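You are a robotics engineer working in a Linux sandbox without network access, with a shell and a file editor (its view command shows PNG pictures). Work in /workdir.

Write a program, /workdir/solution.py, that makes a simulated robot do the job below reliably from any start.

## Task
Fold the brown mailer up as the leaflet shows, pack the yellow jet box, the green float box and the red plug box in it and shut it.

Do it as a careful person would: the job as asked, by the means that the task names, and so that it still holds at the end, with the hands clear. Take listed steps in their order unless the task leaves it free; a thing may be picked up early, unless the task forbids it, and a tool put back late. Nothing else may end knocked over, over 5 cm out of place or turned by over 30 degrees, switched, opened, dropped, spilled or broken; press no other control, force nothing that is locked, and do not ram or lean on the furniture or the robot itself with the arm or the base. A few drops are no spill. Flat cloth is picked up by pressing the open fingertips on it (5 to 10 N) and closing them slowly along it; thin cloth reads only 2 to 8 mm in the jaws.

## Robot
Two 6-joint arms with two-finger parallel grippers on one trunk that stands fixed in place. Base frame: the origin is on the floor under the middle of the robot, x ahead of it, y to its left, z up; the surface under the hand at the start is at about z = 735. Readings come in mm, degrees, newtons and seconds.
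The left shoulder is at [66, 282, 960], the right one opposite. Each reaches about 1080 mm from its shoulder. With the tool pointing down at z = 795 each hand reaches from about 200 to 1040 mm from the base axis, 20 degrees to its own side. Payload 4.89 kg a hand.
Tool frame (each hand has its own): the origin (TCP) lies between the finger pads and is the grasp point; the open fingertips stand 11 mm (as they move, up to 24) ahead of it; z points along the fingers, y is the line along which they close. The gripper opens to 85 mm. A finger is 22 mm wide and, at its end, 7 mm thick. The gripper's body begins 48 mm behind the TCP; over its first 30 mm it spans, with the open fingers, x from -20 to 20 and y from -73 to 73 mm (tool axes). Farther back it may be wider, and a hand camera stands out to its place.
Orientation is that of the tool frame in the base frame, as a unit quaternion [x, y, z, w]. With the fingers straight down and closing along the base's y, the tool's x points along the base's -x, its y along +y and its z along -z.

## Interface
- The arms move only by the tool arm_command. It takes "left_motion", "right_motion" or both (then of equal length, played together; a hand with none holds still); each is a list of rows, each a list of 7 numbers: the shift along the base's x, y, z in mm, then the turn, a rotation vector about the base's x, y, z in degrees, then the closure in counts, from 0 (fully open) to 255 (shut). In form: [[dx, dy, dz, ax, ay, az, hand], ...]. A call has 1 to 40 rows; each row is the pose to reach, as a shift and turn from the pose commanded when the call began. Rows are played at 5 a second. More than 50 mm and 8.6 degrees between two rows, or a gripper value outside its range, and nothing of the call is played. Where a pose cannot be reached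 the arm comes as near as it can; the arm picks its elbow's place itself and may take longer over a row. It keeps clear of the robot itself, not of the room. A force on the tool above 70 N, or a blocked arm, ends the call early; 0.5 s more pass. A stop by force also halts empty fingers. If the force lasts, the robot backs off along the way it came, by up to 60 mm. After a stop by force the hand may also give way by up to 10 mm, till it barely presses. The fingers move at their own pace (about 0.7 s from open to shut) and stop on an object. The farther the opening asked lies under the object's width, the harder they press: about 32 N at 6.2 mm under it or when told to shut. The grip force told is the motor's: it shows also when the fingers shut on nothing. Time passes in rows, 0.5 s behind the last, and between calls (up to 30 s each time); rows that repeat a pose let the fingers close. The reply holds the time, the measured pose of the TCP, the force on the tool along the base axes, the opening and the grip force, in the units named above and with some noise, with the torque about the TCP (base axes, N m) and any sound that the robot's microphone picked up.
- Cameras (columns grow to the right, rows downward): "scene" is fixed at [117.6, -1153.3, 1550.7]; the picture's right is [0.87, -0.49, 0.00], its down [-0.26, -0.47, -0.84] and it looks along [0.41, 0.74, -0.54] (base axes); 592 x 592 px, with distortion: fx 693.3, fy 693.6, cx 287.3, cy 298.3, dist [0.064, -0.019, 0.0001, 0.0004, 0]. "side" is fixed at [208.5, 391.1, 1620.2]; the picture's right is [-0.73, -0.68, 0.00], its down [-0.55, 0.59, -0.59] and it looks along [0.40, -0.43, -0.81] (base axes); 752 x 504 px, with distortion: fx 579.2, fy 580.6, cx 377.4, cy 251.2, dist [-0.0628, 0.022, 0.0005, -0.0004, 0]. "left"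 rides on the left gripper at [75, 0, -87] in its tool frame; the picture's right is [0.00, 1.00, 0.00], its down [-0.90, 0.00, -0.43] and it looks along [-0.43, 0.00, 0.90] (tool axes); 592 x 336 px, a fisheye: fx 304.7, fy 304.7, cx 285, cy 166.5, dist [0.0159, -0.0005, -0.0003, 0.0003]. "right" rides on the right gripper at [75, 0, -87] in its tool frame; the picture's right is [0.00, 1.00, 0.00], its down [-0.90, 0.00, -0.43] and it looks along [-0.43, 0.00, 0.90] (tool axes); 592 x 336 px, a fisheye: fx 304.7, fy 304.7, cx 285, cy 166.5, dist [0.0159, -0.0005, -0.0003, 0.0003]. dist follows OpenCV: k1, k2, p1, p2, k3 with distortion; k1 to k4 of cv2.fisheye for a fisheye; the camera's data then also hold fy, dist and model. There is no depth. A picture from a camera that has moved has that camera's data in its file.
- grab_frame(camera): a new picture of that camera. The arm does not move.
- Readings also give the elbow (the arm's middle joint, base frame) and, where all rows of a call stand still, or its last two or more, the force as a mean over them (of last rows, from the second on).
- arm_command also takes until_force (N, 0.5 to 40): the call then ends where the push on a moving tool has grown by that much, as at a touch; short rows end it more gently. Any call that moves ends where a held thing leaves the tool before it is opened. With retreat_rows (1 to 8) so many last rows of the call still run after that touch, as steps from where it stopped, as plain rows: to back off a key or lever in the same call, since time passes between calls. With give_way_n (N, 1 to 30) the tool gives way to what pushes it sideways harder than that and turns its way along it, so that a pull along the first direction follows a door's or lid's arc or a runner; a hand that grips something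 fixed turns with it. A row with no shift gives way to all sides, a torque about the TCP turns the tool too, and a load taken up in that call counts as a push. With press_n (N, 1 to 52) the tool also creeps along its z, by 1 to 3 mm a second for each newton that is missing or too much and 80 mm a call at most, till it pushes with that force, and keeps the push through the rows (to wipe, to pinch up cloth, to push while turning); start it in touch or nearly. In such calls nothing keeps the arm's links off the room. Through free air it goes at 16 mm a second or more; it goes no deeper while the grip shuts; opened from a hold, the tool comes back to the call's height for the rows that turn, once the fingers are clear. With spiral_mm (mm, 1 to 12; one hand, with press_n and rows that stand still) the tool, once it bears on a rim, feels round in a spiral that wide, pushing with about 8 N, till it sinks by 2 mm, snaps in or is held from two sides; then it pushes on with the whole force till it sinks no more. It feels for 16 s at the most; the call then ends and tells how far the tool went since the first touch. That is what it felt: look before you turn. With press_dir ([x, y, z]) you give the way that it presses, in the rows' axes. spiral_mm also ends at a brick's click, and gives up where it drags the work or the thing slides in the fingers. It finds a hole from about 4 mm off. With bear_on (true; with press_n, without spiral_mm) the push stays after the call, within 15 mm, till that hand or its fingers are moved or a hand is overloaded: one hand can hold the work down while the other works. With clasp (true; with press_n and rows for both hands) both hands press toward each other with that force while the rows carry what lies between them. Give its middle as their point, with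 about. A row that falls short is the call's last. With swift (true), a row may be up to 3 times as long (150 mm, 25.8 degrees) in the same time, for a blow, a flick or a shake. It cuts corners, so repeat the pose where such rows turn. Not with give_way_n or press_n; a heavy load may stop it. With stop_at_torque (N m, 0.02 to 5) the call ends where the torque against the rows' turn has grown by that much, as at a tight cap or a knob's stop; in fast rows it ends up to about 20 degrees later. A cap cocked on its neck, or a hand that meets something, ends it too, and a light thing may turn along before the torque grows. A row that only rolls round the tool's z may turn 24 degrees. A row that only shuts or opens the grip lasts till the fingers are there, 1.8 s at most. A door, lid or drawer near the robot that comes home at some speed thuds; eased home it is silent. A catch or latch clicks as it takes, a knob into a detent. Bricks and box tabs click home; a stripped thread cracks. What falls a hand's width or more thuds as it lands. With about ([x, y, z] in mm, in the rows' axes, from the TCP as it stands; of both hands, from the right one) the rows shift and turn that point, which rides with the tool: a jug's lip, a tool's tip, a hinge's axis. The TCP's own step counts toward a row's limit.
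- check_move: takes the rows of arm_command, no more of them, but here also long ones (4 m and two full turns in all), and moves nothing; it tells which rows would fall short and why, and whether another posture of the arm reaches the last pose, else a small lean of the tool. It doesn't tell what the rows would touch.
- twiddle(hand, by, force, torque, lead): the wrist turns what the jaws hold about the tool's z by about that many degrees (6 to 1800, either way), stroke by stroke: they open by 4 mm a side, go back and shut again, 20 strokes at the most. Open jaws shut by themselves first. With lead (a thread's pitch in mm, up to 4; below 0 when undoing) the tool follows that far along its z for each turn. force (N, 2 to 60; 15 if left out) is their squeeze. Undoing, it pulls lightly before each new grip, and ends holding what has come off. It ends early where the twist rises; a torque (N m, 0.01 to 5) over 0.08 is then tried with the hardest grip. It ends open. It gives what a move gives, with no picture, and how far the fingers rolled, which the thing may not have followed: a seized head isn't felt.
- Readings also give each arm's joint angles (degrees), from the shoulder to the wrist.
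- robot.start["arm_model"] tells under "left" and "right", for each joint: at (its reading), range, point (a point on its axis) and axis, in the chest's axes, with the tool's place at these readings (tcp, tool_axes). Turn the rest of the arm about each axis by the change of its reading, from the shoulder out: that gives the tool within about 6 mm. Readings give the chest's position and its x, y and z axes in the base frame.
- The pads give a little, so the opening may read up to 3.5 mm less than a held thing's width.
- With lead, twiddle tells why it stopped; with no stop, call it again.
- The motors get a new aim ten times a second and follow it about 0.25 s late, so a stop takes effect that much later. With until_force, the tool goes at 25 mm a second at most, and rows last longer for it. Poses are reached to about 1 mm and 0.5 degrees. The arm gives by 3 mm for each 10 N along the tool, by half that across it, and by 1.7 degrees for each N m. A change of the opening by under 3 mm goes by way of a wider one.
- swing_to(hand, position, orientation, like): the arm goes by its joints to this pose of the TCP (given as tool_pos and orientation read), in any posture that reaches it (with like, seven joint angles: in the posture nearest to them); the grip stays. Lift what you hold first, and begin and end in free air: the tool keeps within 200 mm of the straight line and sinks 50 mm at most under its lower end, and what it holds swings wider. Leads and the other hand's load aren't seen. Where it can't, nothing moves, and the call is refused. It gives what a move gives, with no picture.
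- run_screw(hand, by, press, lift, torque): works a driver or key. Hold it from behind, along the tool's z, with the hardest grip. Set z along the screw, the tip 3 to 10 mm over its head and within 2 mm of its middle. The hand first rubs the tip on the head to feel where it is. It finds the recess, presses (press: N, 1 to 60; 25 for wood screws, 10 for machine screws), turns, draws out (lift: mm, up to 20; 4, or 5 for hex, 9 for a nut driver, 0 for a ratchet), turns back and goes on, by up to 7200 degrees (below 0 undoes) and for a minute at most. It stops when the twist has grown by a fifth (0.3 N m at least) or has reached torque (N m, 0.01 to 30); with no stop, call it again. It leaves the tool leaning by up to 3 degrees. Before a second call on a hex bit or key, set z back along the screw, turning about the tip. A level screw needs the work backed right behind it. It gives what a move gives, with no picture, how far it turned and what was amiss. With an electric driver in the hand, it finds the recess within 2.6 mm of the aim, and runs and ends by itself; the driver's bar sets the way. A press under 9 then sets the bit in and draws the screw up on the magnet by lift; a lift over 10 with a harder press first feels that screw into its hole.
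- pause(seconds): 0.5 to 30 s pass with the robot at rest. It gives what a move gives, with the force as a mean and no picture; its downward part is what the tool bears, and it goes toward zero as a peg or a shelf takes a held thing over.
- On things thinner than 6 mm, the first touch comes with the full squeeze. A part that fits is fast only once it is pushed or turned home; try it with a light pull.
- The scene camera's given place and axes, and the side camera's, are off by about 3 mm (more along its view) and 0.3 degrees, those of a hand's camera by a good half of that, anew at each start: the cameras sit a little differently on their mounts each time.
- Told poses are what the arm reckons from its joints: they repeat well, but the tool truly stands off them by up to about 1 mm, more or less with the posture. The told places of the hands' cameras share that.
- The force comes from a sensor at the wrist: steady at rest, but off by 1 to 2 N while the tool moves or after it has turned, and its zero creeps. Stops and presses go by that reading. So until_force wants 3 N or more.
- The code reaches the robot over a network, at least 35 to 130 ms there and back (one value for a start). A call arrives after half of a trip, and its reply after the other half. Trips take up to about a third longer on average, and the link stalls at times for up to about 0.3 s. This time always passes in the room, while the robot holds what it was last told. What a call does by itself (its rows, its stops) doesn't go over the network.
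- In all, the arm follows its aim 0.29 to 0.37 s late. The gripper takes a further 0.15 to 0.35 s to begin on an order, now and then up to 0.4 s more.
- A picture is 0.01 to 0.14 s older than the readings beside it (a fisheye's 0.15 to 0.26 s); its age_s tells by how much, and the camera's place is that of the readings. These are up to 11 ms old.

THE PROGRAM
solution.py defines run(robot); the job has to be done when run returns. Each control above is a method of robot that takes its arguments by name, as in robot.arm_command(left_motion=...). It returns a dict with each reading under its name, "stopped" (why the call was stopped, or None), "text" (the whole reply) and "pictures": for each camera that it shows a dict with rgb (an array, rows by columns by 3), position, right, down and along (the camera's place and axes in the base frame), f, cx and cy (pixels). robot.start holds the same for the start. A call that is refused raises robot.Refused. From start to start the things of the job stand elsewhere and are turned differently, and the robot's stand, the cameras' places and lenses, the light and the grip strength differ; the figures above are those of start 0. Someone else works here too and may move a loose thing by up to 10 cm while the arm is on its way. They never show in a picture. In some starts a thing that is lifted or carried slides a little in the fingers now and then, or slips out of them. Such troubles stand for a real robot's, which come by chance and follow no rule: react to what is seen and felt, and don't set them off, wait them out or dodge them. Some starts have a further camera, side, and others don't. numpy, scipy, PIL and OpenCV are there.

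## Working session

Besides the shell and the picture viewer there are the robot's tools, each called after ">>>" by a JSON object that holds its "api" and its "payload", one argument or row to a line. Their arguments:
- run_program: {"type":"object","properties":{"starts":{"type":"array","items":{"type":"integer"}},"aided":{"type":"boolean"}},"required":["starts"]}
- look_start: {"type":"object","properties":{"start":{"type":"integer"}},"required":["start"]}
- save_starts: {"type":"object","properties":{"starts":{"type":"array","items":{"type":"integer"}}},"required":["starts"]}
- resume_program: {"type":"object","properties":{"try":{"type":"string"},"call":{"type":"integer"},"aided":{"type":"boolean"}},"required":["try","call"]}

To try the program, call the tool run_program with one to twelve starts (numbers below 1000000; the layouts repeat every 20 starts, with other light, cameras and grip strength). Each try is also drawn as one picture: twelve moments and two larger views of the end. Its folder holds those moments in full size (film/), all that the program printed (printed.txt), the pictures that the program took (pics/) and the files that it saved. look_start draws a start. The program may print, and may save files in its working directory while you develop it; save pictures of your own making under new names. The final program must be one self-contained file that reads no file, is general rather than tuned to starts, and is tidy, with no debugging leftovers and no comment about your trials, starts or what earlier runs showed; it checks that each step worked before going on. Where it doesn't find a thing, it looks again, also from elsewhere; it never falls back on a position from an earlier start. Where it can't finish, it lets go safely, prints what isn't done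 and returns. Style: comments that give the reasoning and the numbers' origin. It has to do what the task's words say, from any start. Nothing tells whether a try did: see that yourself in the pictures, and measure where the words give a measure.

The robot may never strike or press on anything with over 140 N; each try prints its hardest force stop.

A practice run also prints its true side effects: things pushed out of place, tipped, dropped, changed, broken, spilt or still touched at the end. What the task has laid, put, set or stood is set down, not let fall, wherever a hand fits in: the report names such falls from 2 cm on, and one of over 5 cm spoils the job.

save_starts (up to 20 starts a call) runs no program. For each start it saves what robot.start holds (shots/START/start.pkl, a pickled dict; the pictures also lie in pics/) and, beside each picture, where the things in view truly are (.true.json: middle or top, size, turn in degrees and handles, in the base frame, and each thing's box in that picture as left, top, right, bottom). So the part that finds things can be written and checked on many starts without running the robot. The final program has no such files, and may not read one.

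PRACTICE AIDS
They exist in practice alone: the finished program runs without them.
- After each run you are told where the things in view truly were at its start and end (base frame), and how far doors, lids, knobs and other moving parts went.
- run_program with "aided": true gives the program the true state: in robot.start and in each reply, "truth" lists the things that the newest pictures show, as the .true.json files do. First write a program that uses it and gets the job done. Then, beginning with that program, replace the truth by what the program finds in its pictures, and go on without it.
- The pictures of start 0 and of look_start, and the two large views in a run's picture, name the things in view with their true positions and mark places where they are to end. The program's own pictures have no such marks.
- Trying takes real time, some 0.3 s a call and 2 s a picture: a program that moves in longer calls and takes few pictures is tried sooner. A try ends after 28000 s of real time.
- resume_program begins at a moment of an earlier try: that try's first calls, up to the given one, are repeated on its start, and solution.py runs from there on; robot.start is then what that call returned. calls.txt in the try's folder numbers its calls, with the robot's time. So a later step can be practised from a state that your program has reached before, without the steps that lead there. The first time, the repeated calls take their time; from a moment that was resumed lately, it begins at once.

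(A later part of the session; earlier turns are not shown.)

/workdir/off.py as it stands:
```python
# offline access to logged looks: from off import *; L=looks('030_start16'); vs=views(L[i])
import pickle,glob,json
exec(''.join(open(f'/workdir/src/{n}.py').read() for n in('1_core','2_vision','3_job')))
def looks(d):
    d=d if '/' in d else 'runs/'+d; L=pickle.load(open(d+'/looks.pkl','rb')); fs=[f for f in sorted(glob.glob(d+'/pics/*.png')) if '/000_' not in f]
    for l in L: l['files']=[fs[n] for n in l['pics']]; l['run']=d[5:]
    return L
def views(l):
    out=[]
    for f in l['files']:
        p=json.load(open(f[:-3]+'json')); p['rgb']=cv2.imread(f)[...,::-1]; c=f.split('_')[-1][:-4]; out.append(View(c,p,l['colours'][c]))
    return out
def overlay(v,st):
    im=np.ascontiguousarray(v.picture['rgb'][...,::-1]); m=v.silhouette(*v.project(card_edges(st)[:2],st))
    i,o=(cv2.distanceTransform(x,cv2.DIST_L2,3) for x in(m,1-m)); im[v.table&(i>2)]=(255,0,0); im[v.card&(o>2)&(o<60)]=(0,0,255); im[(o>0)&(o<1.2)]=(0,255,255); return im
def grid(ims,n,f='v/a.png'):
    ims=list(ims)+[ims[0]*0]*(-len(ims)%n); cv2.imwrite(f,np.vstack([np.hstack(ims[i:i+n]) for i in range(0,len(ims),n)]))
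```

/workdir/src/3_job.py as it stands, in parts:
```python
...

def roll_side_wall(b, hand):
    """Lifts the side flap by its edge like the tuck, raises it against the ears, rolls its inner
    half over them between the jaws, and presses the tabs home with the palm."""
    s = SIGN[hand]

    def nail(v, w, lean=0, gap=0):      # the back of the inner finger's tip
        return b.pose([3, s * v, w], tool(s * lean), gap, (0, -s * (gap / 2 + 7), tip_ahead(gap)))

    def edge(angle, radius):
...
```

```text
truly, at the start (base frame, mm): brown mailer middle [555.0, -82.0, 736.0], turned -70.0 degrees; yellow jet box middle [544.0, 219.0, 743.0], turned 162.0 degrees; brown mailer inside top [559.0, -81.0, 738.0], turned -70.0 degrees; green float box middle [644.0, 203.0, 747.0], turned 26.0 degrees; red plug box middle [492.0, -338.0, 746.0], turned 139.0 degrees; brown mailer right front ear middle [512.0, -213.0, 736.0], turned to -0.0 degrees (shut 90.0, open 0.0); brown mailer right wall top middle [608.0, -230.0, 736.0], turned to 0.0 degrees (shut 90.0, open 0.0); brown mailer right outer wall middle [596.0, -196.0, 736.0], turned to -0.0 degrees (shut 90.0, open 0.0); brown mailer right inner wall middle [620.0, -263.0, 736.0], turned to 0.0 degrees (shut 90.0, open 0.0); brown mailer front wall middle [474.0, -111.0, 736.0], turned to 0.0 degrees (shut 90.0, open 0.0); brown mailer right back ear middle [672.0, -155.0, 736.0], turned to 0.0 degrees (shut 90.0, open 0.0); brown mailer left inner wall middle [490.0, 99.0, 736.0], turned to 0.0 degrees (shut 90.0, open 0.0); brown mailer left lid wing middle [682.0, 71.0, 736.0], turned to 0.0 degrees (shut 90.0, open 0.0); brown mailer left back ear middle [598.0, 49.0, 736.0], turned to 0.0 degrees (shut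 90.0, open 0.0); brown mailer left wall top middle [502.0, 66.0, 736.0], turned to 0.0 degrees (shut 90.0, open 0.0); brown mailer back wall middle [637.0, -53.0, 736.0], turned to -0.0 degrees (shut 90.0, open 0.0)
truly, at the end (base frame, mm): brown mailer middle [521.0, -13.0, 736.0], turned -88.0 degrees; yellow jet box middle [521.0, 5.0, 746.0], turned -177.0 degrees; brown mailer inside top [525.0, -13.0, 738.0], turned -88.0 degrees; green float box middle [523.0, 5.0, 767.0], turned 2.0 degrees; red plug box middle [525.0, -41.0, 749.0], turned -178.0 degrees; brown mailer right wall top middle [524.0, -98.0, 801.0], turned to 91.3 degrees (shut 90.0, open 0.0); brown mailer left wall top middle [518.0, 72.0, 801.0], turned to 92.1 degrees (shut 90.0, open 0.0); brown mailer right outer wall middle [525.0, -102.0, 769.0], turned to 89.6 degrees (shut 90.0, open 0.0); brown mailer left outer wall middle [518.0, 75.0, 769.0], turned to 89.6 degrees (shut 90.0, open 0.0); brown mailer left lid wing middle [521.0, 64.0, 775.0], turned to 89.3 degrees (shut 90.0, open 0.0); brown mailer right lid wing middle [526.0, -89.0, 775.0], turned to 91.6 degrees (shut 90.0, open 0.0); brown mailer right front ear middle [494.0, -99.0, 768.0], turned to 89.5 degrees (shut 90.0, open 0.0); brown mailer right inner wall middle [524.0, -94.0, 769.0], turned to 88.1 degrees (shut 90.0, open 0.0); brown mailer left front ear middle [488.0, 71.0, 768.0], turned to 89.5 degrees (shut 90.0, open 0.0); brown mailer left inner wall middle [518.0, 68.0, 769.0], turned to 87.3 degrees (shut 90.0, open 0.0); brown mailer right back ear middle [554.0, -97.0, 768.0], turned to 89.5 degrees (shut 90.0, open 0.0)
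truly, parts that move: brown mailer right front ear turns from 90 (shut) to 0 (open) degrees: -0 at the start, -73.3 to 158.8 on the way, 89.5 at the end; brown mailer right wall top turns from 90 (shut) to 0 (open) degrees: 0 at the start, -1 to 91.6 on the way, 91.3 at the end; brown mailer right outer wall turns from 90 (shut) to 0 (open) degrees: -0 at the start, -0 to 90.4 on the way, 89.6 at the end; brown mailer right inner wall turns from 90 (shut) to 0 (open) degrees: 0 at the start, 0 to 125.7 on the way, 88.1 at the end; brown mailer front wall turns from 90 (shut) to 0 (open) degrees: 0 at the start, 0 to 161.5 on the way, 89.7 at the end; brown mailer right back ear turns from 90 (shut) to 0 (open) degrees: 0 at the start, -72.8 to 154.3 on the way, 89.5 at the end; brown mailer left inner wall turns from 90 (shut) to 0 (open) degrees: 0 at the start, 0 to 102.7 on the way, 87.3 at the end; brown mailer left lid wing turns from 90 (shut) to 0 (open) degrees: 0 at the start, 0 to 158.1 on the way, 89.3 at the end
The mailer is folded, packed and shut.

start 31: the program ran to its end; ended at 624 s after 310 calls; force stops 0; side effects: none; picture: runs/033_start31/film.png
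truly, at the start (base frame, mm): brown mailer middle [597.0, 108.0, 736.0], turned -62.0 degrees; yellow jet box middle [618.0, 336.0, 743.0], turned -170.0 degrees; brown mailer inside top [601.0, 110.0, 738.0], turned -62.0 degrees; green float box middle [745.0, 469.0, 747.0], turned 38.0 degrees; red plug box middle [660.0, -151.0, 746.0], turned -10.0 degrees; brown mailer right front ear middle [573.0, -28.0, 736.0], turned to -0.0 degrees (shut 90.0, open 0.0); brown mailer right outer wall middle [654.0, 1.0, 736.0], turned to -0.0 degrees (shut 90.0, open 0.0); brown mailer right wall top middle [671.0, -30.0, 736.0], turned to 0.0 degrees (shut 90.0, open 0.0); brown mailer front wall middle [521.0, 68.0, 736.0], turned to 0.0 degrees (shut 90.0, open 0.0); brown mailer right inner wall middle [687.0, -61.0, 736.0], turned to 0.0 degrees (shut 90.0, open 0.0); brown mailer right back ear middle [723.0, 52.0, 736.0], turned to 0.0 degrees (shut 90.0, open 0.0); brown mailer back wall middle [673.0, 149.0, 736.0], turned to -0.0 degrees (shut 90.0, open 0.0); brown mailer left front ear middle [471.0, 164.0, 736.0], turned to -0.0 degrees (shut 90.0, open 0.0); brown mailer left inner wall middle [507.0, 278.0, 736.0], turned to 0.0 degrees (shut 90.0, open 0.0); brown mailer left outer wall middle [540.0, 215.0, 736.0], turned to -0.0 degrees (shut 90.0, open 0.0); brown mailer left wall top middle [523.0, 247.0, 736.0], turned to 0.0 degrees (shut 90.0, open 0.0)
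truly, at the end (base frame, mm): brown mailer middle [565.0, 135.0, 736.0], turned -88.0 degrees; yellow jet box middle [567.0, 152.0, 746.0], turned -179.0 degrees; brown mailer inside top [569.0, 135.0, 738.0], turned -88.0 degrees; green float box middle [568.0, 153.0, 767.0], turned 2.0 degrees; red plug box middle [571.0, 106.0, 749.0], turned 2.0 degrees; brown mailer left wall top middle [562.0, 220.0, 801.0], turned to 93.6 degrees (shut 90.0, open 0.0); brown mailer right wall top middle [568.0, 50.0, 801.0], turned to 93.1 degrees (shut 90.0, open 0.0); brown mailer left outer wall middle [562.0, 224.0, 769.0], turned to 89.6 degrees (shut 90.0, open 0.0); brown mailer right outer wall middle [568.0, 47.0, 769.0], turned to 89.6 degrees (shut 90.0, open 0.0); brown mailer left lid wing middle [565.0, 212.0, 775.0], turned to 90.8 degrees (shut 90.0, open 0.0); brown mailer right lid wing middle [570.0, 59.0, 775.0], turned to 91.0 degrees (shut 90.0, open 0.0); brown mailer left front ear middle [532.0, 219.0, 768.0], turned to 89.5 degrees (shut 90.0, open 0.0); brown mailer left inner wall middle [562.0, 217.0, 769.0], turned to 85.7 degrees (shut 90.0, open 0.0); brown mailer right front ear middle [538.0, 49.0, 768.0], turned to 89.5 degrees (shut 90.0, open 0.0); brown mailer right inner wall middle [568.0, 54.0, 769.0], turned to 86.2 degrees (shut 90.0, open 0.0); brown mailer lid middle [566.0, 135.0, 799.0], turned to 92.1 degrees (shut 90.0, open 0.0)
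truly, parts that move: brown mailer right front ear turns from 90 (shut) to 0 (open) degrees: -0 at the start, -67 to 158.8 on the way, 89.5 at the end; brown mailer right outer wall turns from 90 (shut) to 0 (open) degrees: -0 at the start, -0 to 90.4 on the way, 89.6 at the end; brown mailer right wall top turns from 90 (shut) to 0 (open) degrees: 0 at the start, -0.8 to 96.2 on the way, 93.1 at the end; brown mailer front wall turns from 90 (shut) to 0 (open) degrees: 0 at the start, 0 to 160 on the way, 89.7 at the end; brown mailer right inner wall turns from 90 (shut) to 0 (open) degrees: 0 at the start, 0 to 102.2 on the way, 86.2 at the end; brown mailer right back ear turns from 90 (shut) to 0 (open) degrees: 0 at the start, -73.2 to 154.8 on the way, 89.5 at the end; brown mailer back wall turns from 90 (shut) to 0 (open) degrees: -0 at the start, -0 to 161.3 on the way, 90.4 at the end; brown mailer left front ear turns from 90 (shut) to 0 (open) degrees: -0 at the start, -67 to 161.8 on the way, 89.5 at the end
The mailer is folded, packed and shut.

start 32: the program ran to its end; ended at 629 s after 298 calls; force stops 0; side effects: none; picture: runs/033_start32/film.png
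truly, at the start (base frame, mm): brown mailer middle [545.0, -15.0, 736.0], turned -69.0 degrees; yellow jet box middle [498.0, 269.0, 743.0], turned 94.0 degrees; brown mailer inside top [548.0, -14.0, 738.0], turned -69.0 degrees; green float box middle [780.0, 346.0, 747.0], turned 125.0 degrees; red plug box middle [582.0, -302.0, 746.0], turned 124.0 degrees; brown mailer right front ear middle [505.0, -147.0, 736.0], turned to -0.0 degrees (shut 90.0, open 0.0); brown mailer right outer wall middle [589.0, -128.0, 736.0], turned to -0.0 degrees (shut 90.0, open 0.0); brown mailer right wall top middle [602.0, -161.0, 736.0], turned to 0.0 degrees (shut 90.0, open 0.0); brown mailer right inner wall middle [615.0, -194.0, 736.0], turned to 0.0 degrees (shut 90.0, open 0.0); brown mailer front wall middle [464.0, -46.0, 736.0], turned to 0.0 degrees (shut 90.0, open 0.0); brown mailer right back ear middle [663.0, -85.0, 736.0], turned to 0.0 degrees (shut 90.0, open 0.0); brown mailer back wall middle [625.0, 17.0, 736.0], turned to -0.0 degrees (shut 90.0, open 0.0); brown mailer right lid wing middle [741.0, -47.0, 736.0], turned to 0.0 degrees (shut 90.0, open 0.0); brown mailer left front ear middle [426.0, 55.0, 736.0], turned to -0.0 degrees (shut 90.0, open 0.0); brown mailer left outer wall middle [500.0, 98.0, 736.0], turned to -0.0 degrees (shut 90.0, open 0.0); brown mailer lid middle [704.0, 47.0, 736.0], turned to -0.0 degrees (shut 90.0, open 0.0)
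truly, at the end (base frame, mm): brown mailer middle [523.0, 14.0, 736.0], turned -85.0 degrees; yellow jet box middle [525.0, 32.0, 746.0], turned -174.0 degrees; brown mailer inside top [527.0, 15.0, 738.0], turned -85.0 degrees; red plug box middle [527.0, -12.0, 749.0], turned -174.0 degrees; brown mailer left wall top middle [515.0, 99.0, 801.0], turned to 92.8 degrees (shut 90.0, open 0.0); brown mailer right wall top middle [531.0, -71.0, 801.0], turned to 92.5 degrees (shut 90.0, open 0.0); brown mailer left outer wall middle [514.0, 102.0, 769.0], turned to 89.6 degrees (shut 90.0, open 0.0); brown mailer right outer wall middle [531.0, -74.0, 769.0], turned to 89.6 degrees (shut 90.0, open 0.0); brown mailer left lid wing middle [517.0, 91.0, 775.0], turned to 89.4 degrees (shut 90.0, open 0.0); brown mailer right lid wing middle [531.0, -62.0, 775.0], turned to 90.9 degrees (shut 90.0, open 0.0); brown mailer left front ear middle [484.0, 96.0, 768.0], turned to 89.5 degrees (shut 90.0, open 0.0); brown mailer left inner wall middle [515.0, 95.0, 769.0], turned to 86.5 degrees (shut 90.0, open 0.0); brown mailer right front ear middle [500.0, -73.0, 768.0], turned to 89.5 degrees (shut 90.0, open 0.0); brown mailer right inner wall middle [530.0, -67.0, 769.0], turned to 86.8 degrees (shut 90.0, open 0.0); brown mailer left back ear middle [544.0, 102.0, 767.0], turned to 89.5 degrees (shut 90.0, open 0.0); brown mailer right back ear middle [560.0, -68.0, 767.0], turned to 89.5 degrees (shut 90.0, open 0.0)
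truly, parts that move: brown mailer right front ear turns from 90 (shut) to 0 (open) degrees: -0 at the start, -72.9 to 157.9 on the way, 89.5 at the end; brown mailer right outer wall turns from 90 (shut) to 0 (open) degrees: -0 at the start, -0 to 90.4 on the way, 89.6 at the end; brown mailer right wall top turns from 90 (shut) to 0 (open) degrees: 0 at the start, -0.9 to 94.6 on the way, 92.5 at the end; brown mailer right inner wall turns from 90 (shut) to 0 (open) degrees: 0 at the start, 0 to 109.7 on the way, 86.8 at the end; brown mailer front wall turns from 90 (shut) to 0 (open) degrees: 0 at the start, 0 to 161.4 on the way, 89.2 at the end; brown mailer right back ear turns from 90 (shut) to 0 (open) degrees: 0 at the start, -74 to 156.6 on the way, 89.5 at the end; brown mailer back wall turns from 90 (shut) to 0 (open) degrees: -0 at the start, -0 to 161.6 on the way, 91.2 at the end; brown mailer right lid wing turns from 90 (shut) to 0 (open) degrees: 0 at the start, 0 to 160.4 on the way, 90.9 at the end
The mailer is folded, packed and shut.

start 33: the program ran to its end; ended at 648 s after 321 calls; force stops 0; side effects: none; picture: runs/033_start33/film.png
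truly, at the start (base frame, mm): brown mailer middle [701.0, 120.0, 736.0], turned -88.0 degrees; yellow jet box middle [756.0, 440.0, 743.0], turned -6.0 degrees; brown mailer inside top [705.0, 120.0, 738.0], turned -88.0 degrees; green float box middle [600.0, 438.0, 747.0], turned 171.0 degrees; red plug box middle [612.0, -331.0, 746.0], turned -159.0 degrees; brown mailer right inner wall middle [707.0, -72.0, 736.0], turned to 0.0 degrees (shut 90.0, open 0.0); brown mailer right wall top middle [706.0, -37.0, 736.0], turned to 0.0 degrees (shut 90.0, open 0.0); brown mailer right front ear middle [620.0, 9.0, 736.0], turned to -0.0 degrees (shut 90.0, open 0.0); brown mailer right outer wall middle [705.0, -1.0, 736.0], turned to -0.0 degrees (shut 90.0, open 0.0); brown mailer left inner wall middle [696.0, 312.0, 736.0], turned to 0.0 degrees (shut 90.0, open 0.0); brown mailer left wall top middle [697.0, 277.0, 736.0], turned to 0.0 degrees (shut 90.0, open 0.0); brown mailer right back ear middle [790.0, 14.0, 736.0], turned to 0.0 degrees (shut 90.0, open 0.0); brown mailer left front ear middle [613.0, 226.0, 736.0], turned to -0.0 degrees (shut 90.0, open 0.0); brown mailer left outer wall middle [698.0, 241.0, 736.0], turned to -0.0 degrees (shut 90.0, open 0.0); brown mailer front wall middle [615.0, 117.0, 736.0], turned to 0.0 degrees (shut 90.0, open 0.0); mailer leaflet middle [856.0, -329.0, 868.0], turned -90.0 degrees
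truly, at the end (base frame, mm): brown mailer middle [616.0, 115.0, 736.0], turned -86.0 degrees; yellow jet box middle [618.0, 133.0, 746.0], turned 4.0 degrees; brown mailer inside top [620.0, 115.0, 738.0], turned -86.0 degrees; green float box middle [617.0, 132.0, 767.0], turned -176.0 degrees; red plug box middle [619.0, 86.0, 749.0], turned -176.0 degrees; brown mailer left wall top middle [611.0, 200.0, 801.0], turned to 92.4 degrees (shut 90.0, open 0.0); brown mailer right wall top middle [622.0, 30.0, 801.0], turned to 93.0 degrees (shut 90.0, open 0.0); brown mailer left outer wall middle [611.0, 203.0, 769.0], turned to 89.6 degrees (shut 90.0, open 0.0); brown mailer right outer wall middle [622.0, 26.0, 769.0], turned to 89.6 degrees (shut 90.0, open 0.0); brown mailer left lid wing middle [614.0, 192.0, 775.0], turned to 90.2 degrees (shut 90.0, open 0.0); brown mailer right lid wing middle [624.0, 38.0, 775.0], turned to 90.4 degrees (shut 90.0, open 0.0); brown mailer left front ear middle [581.0, 198.0, 768.0], turned to 89.5 degrees (shut 90.0, open 0.0); brown mailer left inner wall middle [611.0, 196.0, 769.0], turned to 86.9 degrees (shut 90.0, open 0.0); brown mailer right front ear middle [592.0, 28.0, 768.0], turned to 89.5 degrees (shut 90.0, open 0.0); brown mailer right inner wall middle [622.0, 34.0, 769.0], turned to 86.4 degrees (shut 90.0, open 0.0); brown mailer left back ear middle [641.0, 202.0, 768.0], turned to 89.5 degrees (shut 90.0, open 0.0)
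truly, parts that move: brown mailer right inner wall turns from 90 (shut) to 0 (open) degrees: 0 at the start, 0 to 102.3 on the way, 86.4 at the end; brown mailer right wall top turns from 90 (shut) to 0 (open) degrees: 0 at the start, -0.8 to 94.9 on the way, 93 at the end; brown mailer right front ear turns from 90 (shut) to 0 (open) degrees: -0 at the start, -64.1 to 160.5 on the way, 89.5 at the end; brown mailer right outer wall turns from 90 (shut) to 0 (open) degrees: -0 at the start, -0 to 90.4 on the way, 89.6 at the end; brown mailer left inner wall turns from 90 (shut) to 0 (open) degrees: 0 at the start, 0 to 109.5 on the way, 86.9 at the end; brown mailer left wall top turns from 90 (shut) to 0 (open) degrees: 0 at the start, -0.8 to 97.5 on the way, 92.4 at the end; brown mailer right back ear turns from 90 (shut) to 0 (open) degrees: 0 at the start, -72.9 to 153.2 on the way, 89.5 at the end; brown mailer left front ear turns from 90 (shut) to 0 (open) degrees: -0 at the start, -64.1 to 157.4 on the way, 89.5 at the end
Could not pack the yellow jet box: stopped in row 19 (left hand): the held thing left the tool; the commanded pose is now the measured one
The mailer is folded, packed and shut.

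start 35: the program ran to its end; ended at 578 s after 279 calls; force stops 0; side effects: none; picture: runs/033_start35/film.png
truly, at the start (base frame, mm): brown mailer middle [600.0, 39.0, 736.0], turned -88.0 degrees; yellow jet box middle [500.0, 207.0, 743.0], turned -21.0 degrees; brown mailer inside top [604.0, 40.0, 738.0], turned -88.0 degrees; green float box middle [718.0, 289.0, 747.0], turned -166.0 degrees; red plug box middle [567.0, -466.0, 746.0], turned -22.0 degrees; brown mailer left inner wall middle [594.0, 231.0, 736.0], turned to 0.0 degrees (shut 90.0, open 0.0); brown mailer left wall top middle [595.0, 196.0, 736.0], turned to 0.0 degrees (shut 90.0, open 0.0); brown mailer left back ear middle [682.0, 151.0, 736.0], turned to 0.0 degrees (shut 90.0, open 0.0); brown mailer left outer wall middle [596.0, 160.0, 736.0], turned to -0.0 degrees (shut 90.0, open 0.0); brown mailer left lid wing middle [768.0, 146.0, 736.0], turned to 0.0 degrees (shut 90.0, open 0.0); brown mailer right inner wall middle [607.0, -152.0, 736.0], turned to 0.0 degrees (shut 90.0, open 0.0); brown mailer right wall top middle [606.0, -117.0, 736.0], turned to 0.0 degrees (shut 90.0, open 0.0); brown mailer right front ear middle [519.0, -72.0, 736.0], turned to -0.0 degrees (shut 90.0, open 0.0); brown mailer right outer wall middle [605.0, -81.0, 736.0], turned to -0.0 degrees (shut 90.0, open 0.0); brown mailer left front ear middle [512.0, 145.0, 736.0], turned to -0.0 degrees (shut 90.0, open 0.0); brown mailer right back ear middle [689.0, -66.0, 736.0], turned to 0.0 degrees (shut 90.0, open 0.0)
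truly, at the end (base frame, mm): brown mailer middle [530.0, -52.0, 736.0], turned -93.0 degrees; yellow jet box middle [533.0, -34.0, 746.0], turned -3.0 degrees; brown mailer inside top [534.0, -52.0, 738.0], turned -93.0 degrees; green float box middle [533.0, -34.0, 767.0], turned 177.0 degrees; red plug box middle [531.0, -84.0, 749.0], turned -5.0 degrees; brown mailer left wall top middle [535.0, 33.0, 801.0], turned to 93.3 degrees (shut 90.0, open 0.0); brown mailer right wall top middle [526.0, -137.0, 801.0], turned to 93.1 degrees (shut 90.0, open 0.0); brown mailer left outer wall middle [535.0, 37.0, 769.0], turned to 89.6 degrees (shut 90.0, open 0.0); brown mailer right outer wall middle [525.0, -140.0, 769.0], turned to 89.6 degrees (shut 90.0, open 0.0); brown mailer left lid wing middle [536.0, 25.0, 775.0], turned to 89.6 degrees (shut 90.0, open 0.0); brown mailer right lid wing middle [528.0, -128.0, 775.0], turned to 91.1 degrees (shut 90.0, open 0.0); brown mailer left front ear middle [504.0, 35.0, 768.0], turned to 89.5 degrees (shut 90.0, open 0.0); brown mailer left inner wall middle [534.0, 30.0, 769.0], turned to 86.1 degrees (shut 90.0, open 0.0); brown mailer right front ear middle [495.0, -135.0, 768.0], turned to 89.5 degrees (shut 90.0, open 0.0); brown mailer right inner wall middle [526.0, -133.0, 769.0], turned to 86.3 degrees (shut 90.0, open 0.0); brown mailer left back ear middle [564.0, 32.0, 767.0], turned to 89.5 degrees (shut 90.0, open 0.0)
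truly, parts that move: brown mailer left inner wall turns from 90 (shut) to 0 (open) degrees: 0 at the start, 0 to 100.9 on the way, 86.1 at the end; brown mailer left wall top turns from 90 (shut) to 0 (open) degrees: 0 at the start, 0 to 96.8 on the way, 93.3 at the end; brown mailer left back ear turns from 90 (shut) to 0 (open) degrees: 0 at the start, -72.4 to 154.3 on the way, 89.5 at the end; brown mailer left outer wall turns from 90 (shut) to 0 (open) degrees: -0 at the start, -0 to 90.4 on the way, 89.6 at the end; brown mailer left lid wing turns from 90 (shut) to 0 (open) degrees: 0 at the start, 0 to 158.5 on the way, 89.6 at the end; brown mailer right inner wall turns from 90 (shut) to 0 (open) degrees: 0 at the start, 0 to 101.3 on the way, 86.3 at the end; brown mailer right wall top turns from 90 (shut) to 0 (open) degrees: 0 at the start, -1 to 95.7 on the way, 93.1 at the end; brown mailer right front ear turns from 90 (shut) to 0 (open) degrees: -0 at the start, -72.1 to 158.9 on the way, 89.5 at the end
The mailer is folded, packed and shut.

start 37: the program ran to its end; ended at 654 s after 324 calls; force stops 0; side effects: none; picture: runs/033_start37/film.png
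truly, at the start (base frame, mm): brown mailer middle [527.0, -133.0, 736.0], turned -97.0 degrees; yellow jet box middle [543.0, 240.0, 743.0], turned -85.0 degrees; brown mailer inside top [531.0, -134.0, 738.0], turned -97.0 degrees; green float box middle [723.0, 81.0, 747.0], turned 163.0 degrees; red plug box middle [619.0, -371.0, 746.0], turned -126.0 degrees; brown mailer right back ear middle [598.0, -252.0, 736.0], turned to 0.0 degrees (shut 90.0, open 0.0); brown mailer right lid wing middle [685.0, -255.0, 736.0], turned to 0.0 degrees (shut 90.0, open 0.0); brown mailer right wall top middle [508.0, -289.0, 736.0], turned to 0.0 degrees (shut 90.0, open 0.0); brown mailer right outer wall middle [512.0, -253.0, 736.0], turned to -0.0 degrees (shut 90.0, open 0.0); brown mailer right inner wall middle [503.0, -324.0, 736.0], turned to 0.0 degrees (shut 90.0, open 0.0); brown mailer back wall middle [613.0, -144.0, 736.0], turned to -0.0 degrees (shut 90.0, open 0.0); brown mailer lid middle [697.0, -154.0, 736.0], turned to -0.0 degrees (shut 90.0, open 0.0); brown mailer left inner wall middle [551.0, 57.0, 736.0], turned to 0.0 degrees (shut 90.0, open 0.0); mailer leaflet middle [817.0, -475.0, 868.0], turned -94.0 degrees; brown mailer right front ear middle [429.0, -231.0, 736.0], turned to -0.0 degrees (shut 90.0, open 0.0); brown mailer left wall top middle [546.0, 22.0, 736.0], turned to 0.0 degrees (shut 90.0, open 0.0)
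truly, at the end (base frame, mm): brown mailer middle [529.0, -47.0, 736.0], turned -94.0 degrees; yellow jet box middle [533.0, -31.0, 746.0], turned -4.0 degrees; brown mailer inside top [533.0, -48.0, 738.0], turned -94.0 degrees; green float box middle [534.0, -31.0, 767.0], turned 176.0 degrees; red plug box middle [531.0, -75.0, 749.0], turned 177.0 degrees; brown mailer left wall top middle [535.0, 38.0, 801.0], turned to 92.6 degrees (shut 90.0, open 0.0); brown mailer right wall top middle [524.0, -132.0, 801.0], turned to 92.1 degrees (shut 90.0, open 0.0); brown mailer left outer wall middle [535.0, 41.0, 769.0], turned to 89.6 degrees (shut 90.0, open 0.0); brown mailer left lid wing middle [536.0, 29.0, 775.0], turned to 90.9 degrees (shut 90.0, open 0.0); brown mailer right outer wall middle [524.0, -136.0, 769.0], turned to 89.6 degrees (shut 90.0, open 0.0); brown mailer left inner wall middle [534.0, 34.0, 769.0], turned to 86.8 degrees (shut 90.0, open 0.0); brown mailer left front ear middle [505.0, 39.0, 768.0], turned to 89.5 degrees (shut 90.0, open 0.0); brown mailer right lid wing middle [527.0, -124.0, 775.0], turned to 90.1 degrees (shut 90.0, open 0.0); brown mailer left back ear middle [564.0, 36.0, 767.0], turned to 89.5 degrees (shut 90.0, open 0.0); brown mailer right front ear middle [494.0, -130.0, 768.0], turned to 89.5 degrees (shut 90.0, open 0.0); brown mailer right inner wall middle [524.0, -129.0, 769.0], turned to 87.3 degrees (shut 90.0, open 0.0)
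truly, parts that move: brown mailer right back ear turns from 90 (shut) to 0 (open) degrees: 0 at the start, -73.3 to 151.9 on the way, 89.5 at the end; brown mailer right lid wing turns from 90 (shut) to 0 (open) degrees: 0 at the start, 0 to 159.3 on the way, 90.1 at the end; brown mailer right wall top turns from 90 (shut) to 0 (open) degrees: 0 at the start, -0.9 to 92.5 on the way, 92.1 at the end; brown mailer right outer wall turns from 90 (shut) to 0 (open) degrees: -0 at the start, -0.1 to 90.4 on the way, 89.6 at the end; brown mailer right inner wall turns from 90 (shut) to 0 (open) degrees: 0 at the start, 0 to 130.9 on the way, 87.3 at the end; brown mailer back wall turns from 90 (shut) to 0 (open) degrees: -0 at the start, -0 to 161.5 on the way, 90.6 at the end; brown mailer lid turns from 90 (shut) to 0 (open) degrees: -0 at the start, -45 to 92 on the way, 92 at the end; brown mailer left inner wall turns from 90 (shut) to 0 (open) degrees: 0 at the start, 0 to 135.1 on the way, 86.8 at the end
Could not lock the left side wall: its tabs did not click
The mailer is folded, packed and shut.
```

```bash
cd /workdir; cp -r src bak/src_033; grep -A8 "STEP 15 .* try 0" runs/033_start20/log.txt | cut -c1-250; grep -B1 "STEP 15 .* try 0" runs/033_start20/log.txt | head -1;  sed -n '/STEP 7 /,/STEP 8 /p' runs/033_start20/log.txt | grep -v "let_go\|free_front\|look+\|hold_fr\|pinch_c" | sed 's/|l\[[^|]*|/|/; s/STOP:.\{70\}/STOP/; s/roll_side_wa//' | cut -c1-130 | grep -v "+2[0-5] \|+19 "
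```

```text
STEP 15 shut the lid try 0 call 344 real 1107
345 hold_ridge+3 t=697 |l[-6,92,60] e[0.1,-0.4,7.2] F[-4,-1,20] o57.2 
346 shut_lid+18 t=700 |r[39,-110,256] e[-0.6,-0.2,0.6] F[0,-1,0] o85.3 
347 shut_lid+20 t=702 |r[134,-6,215] e[13.9,-6.5,23.5] F[-1,-1,1] o56.4 TXT:right hand out of reach, approached as far as the arm can: row 4 (row 4: joint 3 at its end (1 is at the shoulder); short by 10.0 mm and 1.0 degrees) 
SETBACK shut the lid right hand out of reach, approached as far as the arm can: row 4 (row 4: joint 3 at its end (1 is at the shoulder); short by 10.0 mm and 1.0 degrees)
348 let_go+7 t=704 |r[133,-6,216] e[-0.4,-0.1,0.4] F[0,-1,1] o76.4 
349 let_go+8 t=705 |r[133,-7,219] e[-17.5,-1.0,-53.4] F[-1,-1,0] o76.4 TXT:right hand out of reach, approached as far as the arm can: row 1 (row 1: joint 3 at its end (1 is at the shoulder); short by 8.0 mm and 0.0 degrees) 
350 let_go+7 t=706 |r[133,-8,219] e[-0.3,-0.1,0.1] F[-1,-1,1] o85.3 
351 let_go+8 t=708 |r[134,-8,223] e[-17.2,-0.2,-54.2] F[-1,-1,0] o85.3 TXT:right hand out of reach, approached as far as the arm can: row 1 (row 1: joint 3 at its end (1 is at the shoulder); short by 8.0 mm and 0.0 degrees) 
LOOK [60, 61] x+1.3 y+0.5 yaw+0.6 Lfe=82/90 Rfe=80/90 misfit=0.020
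STEP 7 lock the right side wall try 0 call 128 real 439
137 +28 t=290 |r[3,-110,67] e[-0.3,-0.3,0.3] F[-1,-1,0] o62.4 Ro=73
138 +29 t=292 |r[3,-68,65] e[-0.1,-0.4,0.9] F[-1,-2,0] o62.4 yaw=2 Rfe=90 Ri=39 Rt=18 Ro=90 Rbe=90
139 +30 t=295 |r[3,-70,55] e[-0.0,-0.5,1.2] F[1,0,2] o42.1 yaw=1 Ri=52 Rt=56
140 +31 t=296 |r[3,-74,36] e[-0.2,0.0,0.2] F[-1,1,1] o32.5 Ri=51 Rt=93 Ro=89
141 +33 t=299 |r[15,-75,22] e[-0.4,0.2,2.2] F[0,0,3] o36.9 Ri=59 Rt=96 Rbe=92
142 +35 t=301 |r[14,-79,23] e[-0.6,0.6,0.2] F[-1,3,-2] o26.0 y=-4 Ri=72 Rt=92 Rbe=89
143 +35 t=303 |r[14,-83,25] e[-0.5,1.0,-0.3] F[0,4,-1] o15.6 x=611 Ri=100 Rt=73
144 +36 t=304 |r[15,-85,25] e[0.0,0.4,0.2] F[-1,2,-3] o10.9 Ri=109 Rt=69
145 +38 t=308 |r[14,-85,15] e[-0.7,0.1,18.3] F[-5,0,38] o10.9 F=89
146 +38 t=310 |r[14,-85,15] e[-0.7,0.1,24.0] F[-4,-1,50] o10.9 
147 +41 t=312 |r[14,-85,16] e[-0.6,0.1,4.7] F[-1,3,7] o10.9 
148 +42 t=314 |r[14,-85,16] e[-0.8,0.3,5.1] F[1,1,1] o24.4 
149 +45 t=316 |r[15,-85,100] e[-0.3,0.2,0.5] F[0,0,-1] o24.4 
LOOK [32, 33] x+0.3 y-0.1 yaw+0.6 Lbe=91/85 Rt=90/69 Ri=90/109 misfit=0.005
SETBACK lock the right side wall its tabs did not click
LOOK [34, 35] x+0.2 y-0.1 yaw+0.7 Lbe=91/85 Rt=90/69 Ri=90/109 misfit=0.006
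STEP 7 lock the right side wall try 1 call 165 real 555
174 +28 t=355 |r[3,-109,66] e[-0.1,0.0,-0.2] F[-1,0,-1] o62.4 
175 +29 t=357 |r[2,-67,64] e[-0.5,0.5,-0.0] F[-1,0,-1] o62.4 
176 +30 t=359 |r[3,-69,54] e[-0.1,0.1,0.3] F[0,-1,-1] o42.1 y=-2 Ri=65 Rt=53
177 +31 t=361 |r[3,-74,35] e[-0.1,0.3,-0.1] F[0,0,0] o32.5 Ri=79 Rt=67
178 +33 t=363 |r[16,-75,22] e[0.1,-0.4,1.7] F[1,0,3] o36.9 Ri=85 Rt=72
179 +35 t=365 |r[15,-80,23] e[0.2,-0.1,-0.0] F[0,1,-2] o23.7 y=-3 Ri=92 Rt=74
180 +35 t=368 |r[15,-83,25] e[-0.1,0.6,0.0] F[0,1,-3] o12.7 STOP Ri=106 Rt=70
181 +35 t=369 |r[15,-83,25] e[0.1,0.4,0.1] F[1,1,-3] o12.7 
182 +36 t=370 |r[15,-85,26] e[-0.1,0.4,0.4] F[0,2,-1] o10.4 Ri=110
183 +38 t=374 |r[14,-84,15] e[-0.8,0.5,18.1] F[-5,-1,40] o10.4 
184 +38 t=376 |r[14,-84,15] e[-0.8,0.6,23.9] F[-4,-2,52] o10.4 
185 +41 t=377 |r[14,-85,16] e[-0.5,0.4,4.8] F[-1,2,9] o10.4 
186 +42 t=380 |r[14,-85,16] e[-0.5,0.3,5.2] F[0,0,1] o23.9 
187 +45 t=381 |r[15,-86,100] e[-0.2,-0.7,0.0] F[0,0,-1] o23.9 
LOOK [36, 37] x+0.9 y+0.5 yaw+0.2 Lbe=91/85 Rt=90/69 Ri=90/110 misfit=0.002
SETBACK lock the right side wall its tabs did not click
LOOK [38, 39] x+1.0 y+0.4 yaw+0.2 Lbe=91/85 Rt=90/69 Ri=90/110 misfit=0.001
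STEP 7 lock the right side wall try 2 call 203 real 666
212 +28 t=421 |r[3,-110,66] e[-0.5,-0.3,-0.4] F[-1,0,-1] o62.4 
213 +29 t=423 |r[3,-68,64] e[-0.2,-0.5,0.1] F[0,0,-1] o62.4 
214 +30 t=426 |r[3,-69,54] e[0.4,-0.2,0.4] F[-1,-1,0] o42.9 x=612 Ri=65 Rt=53
215 +31 t=427 |r[3,-74,36] e[0.2,0.2,0.1] F[-1,0,1] o32.5 Ri=79 Rt=67
216 +33 t=430 |r[15,-75,22] e[-0.5,-0.1,2.0] F[1,0,3] o36.4 Ri=85 Rt=72
217 +35 t=432 |r[15,-79,23] e[0.2,-0.1,0.3] F[1,1,-2] o23.9 Ri=93 Rt=74
218 +35 t=434 |r[15,-85,25] e[0.0,-1.1,-0.5] F[1,0,-2] o14.0 STOP yaw=2 Ri=106
219 +35 t=436 |r[15,-83,25] e[-0.3,0.6,-0.6] F[0,0,-2] o12.7 x=611 y=-3
220 +36 t=438 |r[15,-85,25] e[0.1,0.6,-0.5] F[1,1,-2] o9.6 
221 +38 t=440 |r[15,-85,21] e[-0.3,0.5,23.7] F[1,0,-2] o9.6 STOP Ri=104 Rt=76
222 +38 t=443 |r[14,-85,13] e[-0.5,0.4,16.1] F[-4,0,35] o9.1 TXT:heard: click, click Ri=86 Rt=94
223 +41 t=444 |r[14,-85,14] e[-0.2,0.2,2.8] F[0,2,6] o9.6 
224 +42 t=446 |r[14,-85,14] e[-0.5,0.3,3.3] F[0,1,-2] o24.4 
225 +44 t=451 |r[15,-93,19] e[-0.3,-0.1,-0.3] F[1,1,-2] o30.4 
226 +45 t=453 |r[15,-85,100] e[0.1,-0.3,0.0] F[0,1,-1] o24.4 
LOOK [40, 41] x+0.4 y+0.5 yaw+0.8 Lbe=92/85 Li=-4/-0 misfit=0.002
STEP 8 lock the left side wall try 0 call 232 real 788
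```

```bash
cd /workdir && grep -E "^(15[0-3]|16[5-9]|17[0-6]) " runs/033_start20/log.txt | cut -c1-150; sed -n '/STEP 8 /,/STEP 9 /p' runs/033_start37/log.txt | grep -v "let_go\|free_front\|look+\|hold_fr\|pinch_c" | sed 's/|r\[.* o[0-9.]* / /; s/STOP:.\{70\}/STOP/; s/roll_side_wa//' | cut -c1-130 | grep -v "+2[0-9] \|+19 "; python3 -c "
from off import *
L=looks('033_start20'); l=[l for l in L if l['pics'][0]==32][0]; l2=[l for l in L if l['pics'][0]==40][0]
grid([cv2.resize(v.picture['rgb'][20:220,150:450,::-1],None,fx=2,fy=2,interpolation=cv2.INTER_CUBIC) for v in (views(l)[0],views(l2)[0])],2)"
```

```text
150 free_front_w+2 t=316 |l[-54,48,41] e[-0.4,0.0,-0.8] F[-1,-1,1] o2.9 x=610 y=-3
151 free_front_w+2 t=318 |l[-54,48,42] e[-0.5,0.1,-0.4] F[-1,-1,2] o29.9 
152 free_front_w+2 t=319 |l[-54,48,97] e[-0.4,0.2,-0.0] F[-1,-1,1] o29.9 
153 look+2 t=322 |l[-11,195,185] e[-0.6,-0.2,0.3] F[0,0,0] o85.3 |r[-11,-195,185] e[-0.5,-0.0,0.3] F[0,0,0] o85.3 
166 hold_front_w+3 t=340 |l[-54,48,42] e[-0.3,-0.3,-0.5] F[-1,-2,1] o30.4 
167 pinch_card+1 t=341 |l[-54,48,41] e[-0.4,-0.3,-0.6] F[-2,-2,1] o2.9 yaw=2
168 hold_front_w+6 t=342 |l[-54,48,41] e[-0.2,-0.3,3.3] F[-2,-2,7] o2.9 
169 roll_side_wa+21 t=344 |r[2,-236,1] e[-0.8,-0.2,1.3] F[-2,0,2] o0.0 
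170 roll_side_wa+22 t=346 |r[3,-225,1] e[-0.0,-0.6,1.2] F[-1,-2,2] o0.0 
171 roll_side_wa+23 t=349 |r[3,-197,53] e[0.1,-0.5,-0.6] F[0,0,-1] o0.0 
172 roll_side_wa+24 t=351 |r[3,-236,25] e[-0.2,-0.0,-0.1] F[0,0,-1] o0.0 
173 roll_side_wa+25 t=354 |r[3,-160,69] e[-0.4,0.3,0.6] F[-1,0,-1] o29.9 
174 roll_side_wa+28 t=355 |r[3,-109,66] e[-0.1,0.0,-0.2] F[-1,0,-1] o62.4 
175 roll_side_wa+29 t=357 |r[2,-67,64] e[-0.5,0.5,-0.0] F[-1,0,-1] o62.4 
176 roll_side_wa+30 t=359 |r[3,-69,54] e[-0.1,0.1,0.3] F[0,-1,-1] o42.1 y=-2 Ri=65 Rt=53
STEP 8 lock the left side wall try 0 call 157 real 564
168 +30 t=353 |l[3,67,57] e[0.0,1.6,2.2] F[1,0,1] o42.9  STOP y=-49 Li=86
169 +30 t=354 |l[3,70,54] e[-0.2,0.9,0.3] F[0,1,2] o42.2  y=-47 Li=93
170 +31 t=356 |l[3,75,35] e[0.5,1.0,-0.1] F[1,1,3] o32.0 Li=128
171 +33 t=358 |l[16,77,22] e[0.1,2.3,1.9] F[-2,6,10] o37.0 y=-46 Li=135 Lt=19
172 +35 t=360 |l[15,80,23] e[-0.2,0.6,-0.4] F[-3,0,2] o24.8 Li=131 Lt=31
173 +35 t=362 |l[15,85,24] e[0.5,0.9,-1.0] F[-2,-1,-1] o15.2 y=-45 Li=126 Lt=46
174 +36 t=364 |l[15,87,24] e[0.1,1.4,-1.0] F[-2,2,-1] o11.2 tilt=1 Li=123 Lt=54
175 +38 t=367 |l[15,87,15] e[0.0,1.4,17.8] F[-5,5,44] o10.6 y=-46 tilt=0 Li=109 Lt=69
176 +38 t=369 |l[14,87,14] e[-0.1,1.2,23.5] F[-5,7,58] o10.6 
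177 +41 t=371 |l[14,87,15] e[-0.2,1.2,4.2] F[-3,2,11] o10.6 
178 +42 t=373 |l[14,87,16] e[-0.4,1.8,5.2] F[-2,1,3] o24.4 Li=111 Lt=61
179 +45 t=375 |l[16,86,99] e[0.5,1.0,-0.8] F[-1,0,0] o24.4 y=-45 Li=76 Lt=39 Lbe=86 Lfe=87
LOOK [34, 35] x+0.3 y-0.2 yaw+0.3 Lt=93/39 Li=108/76 misfit=0.012
SETBACK lock the left side wall its tabs did not click
LOOK [36, 37] x+0.2 y-0.2 yaw+0.2 Lt=13/39 Li=103/76 misfit=0.005
STEP 8 lock the left side wall try 1 call 195 real 678
206 +30 t=418 |l[3,69,54] e[0.2,-0.3,0.2] F[1,2,0] o42.9 
207 +31 t=419 |l[3,74,36] e[0.3,-0.5,0.2] F[0,1,2] o32.0 Li=97 Lt=48 Lo=89
208 +33 t=421 |l[16,75,22] e[0.5,-0.3,1.7] F[-2,2,7] o36.3 Li=105 Lt=51
209 +35 t=423 |l[15,79,24] e[0.3,-0.5,0.5] F[-2,1,1] o24.1 Li=114
210 +35 t=426 |l[15,83,25] e[0.5,-0.4,0.0] F[-2,0,1] o12.5 y=-46 Li=121 Lt=55
211 +36 t=427 |l[15,85,25] e[-0.1,-0.2,-0.3] F[-2,0,1] o9.9 Lt=58
212 +38 t=429 |l[15,85,17] e[0.3,-0.0,20.2] F[-3,1,0] o9.6  STOP Li=112 Lt=68
213 +38 t=432 |l[14,85,13] e[-0.2,-0.6,15.8] F[-4,3,37] o9.6  TXT:heard: click, click Li=89 Lt=92
214 +41 t=433 |l[14,85,14] e[-0.2,-0.2,2.6] F[-3,1,8] o9.6 
215 +42 t=435 |l[14,85,14] e[-0.4,-0.1,2.9] F[-3,0,2] o24.4 
216 +44 t=440 |l[15,93,19] e[-0.1,-0.0,0.3] F[-3,0,1] o30.4 x=529 y=-47 Li=87
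217 +45 t=441 |l[14,85,101] e[-0.9,-0.0,0.8] F[-1,1,1] o24.4 x=530
LOOK [38, 39] x+0.3 y-0.2 yaw-0.4  misfit=0.004
STEP 9 pack the red plug box try 0 call 223 real 790
```

View /workdir/v/a.png

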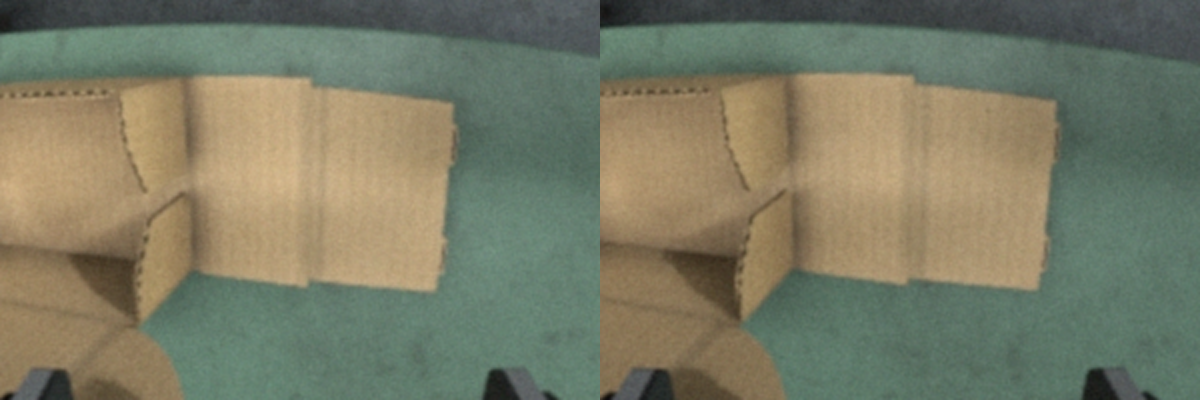

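```bash
cd /workdir; python3 - <<'E'
import glob,re
for f in sorted(glob.glob('runs/033_*/log.txt')):
    o=f[5:16]; L=open(f).read().split('\n'); 
    for i,l in enumerate(L):
        if 'roll_side_wa+36' in l and 'roll_side_wa+36' not in L[i+1]:
            o+=' | '+str(max(map(float,re.findall(r' o([\d.]+)',l))))+' n38='+str(sum('wa+38' in x for x in L[i:i+6]))+' '+str([x.split()[1][-2:] for x in L[i-4:i+7] if 'heard' in x])
    print(o)
E
```

```text
033_start20 | 10.9 n38=2 [] | 10.4 n38=2 [] | 9.6 n38=2 ['38'] | 10.4 n38=2 ['38']
033_start23 | 10.7 n38=2 ['38'] | 10.4 n38=2 ['38']
033_start24 | 9.7 n38=2 ['38'] | 9.7 n38=1 ['38']
033_start26 | 10.8 n38=2 ['38'] | 11.1 n38=3 ['38']
033_start28 | 10.0 n38=2 ['38'] | 10.4 n38=3 ['38']
033_start30 | 9.9 n38=2 ['38'] | 9.7 n38=1 ['38']
033_start31 | 9.6 n38=2 ['38'] | 9.6 n38=1 ['38']
033_start32 | 9.3 n38=1 ['38'] | 9.9 n38=3 ['38']
033_start33 | 9.5 n38=1 ['38'] | 9.2 n38=2 ['38']
033_start35 | 9.6 n38=1 ['38'] | 9.6 n38=2 ['36']
033_start37 | 9.9 n38=2 ['38'] | 11.2 n38=2 [] | 9.9 n38=2 ['38']
```

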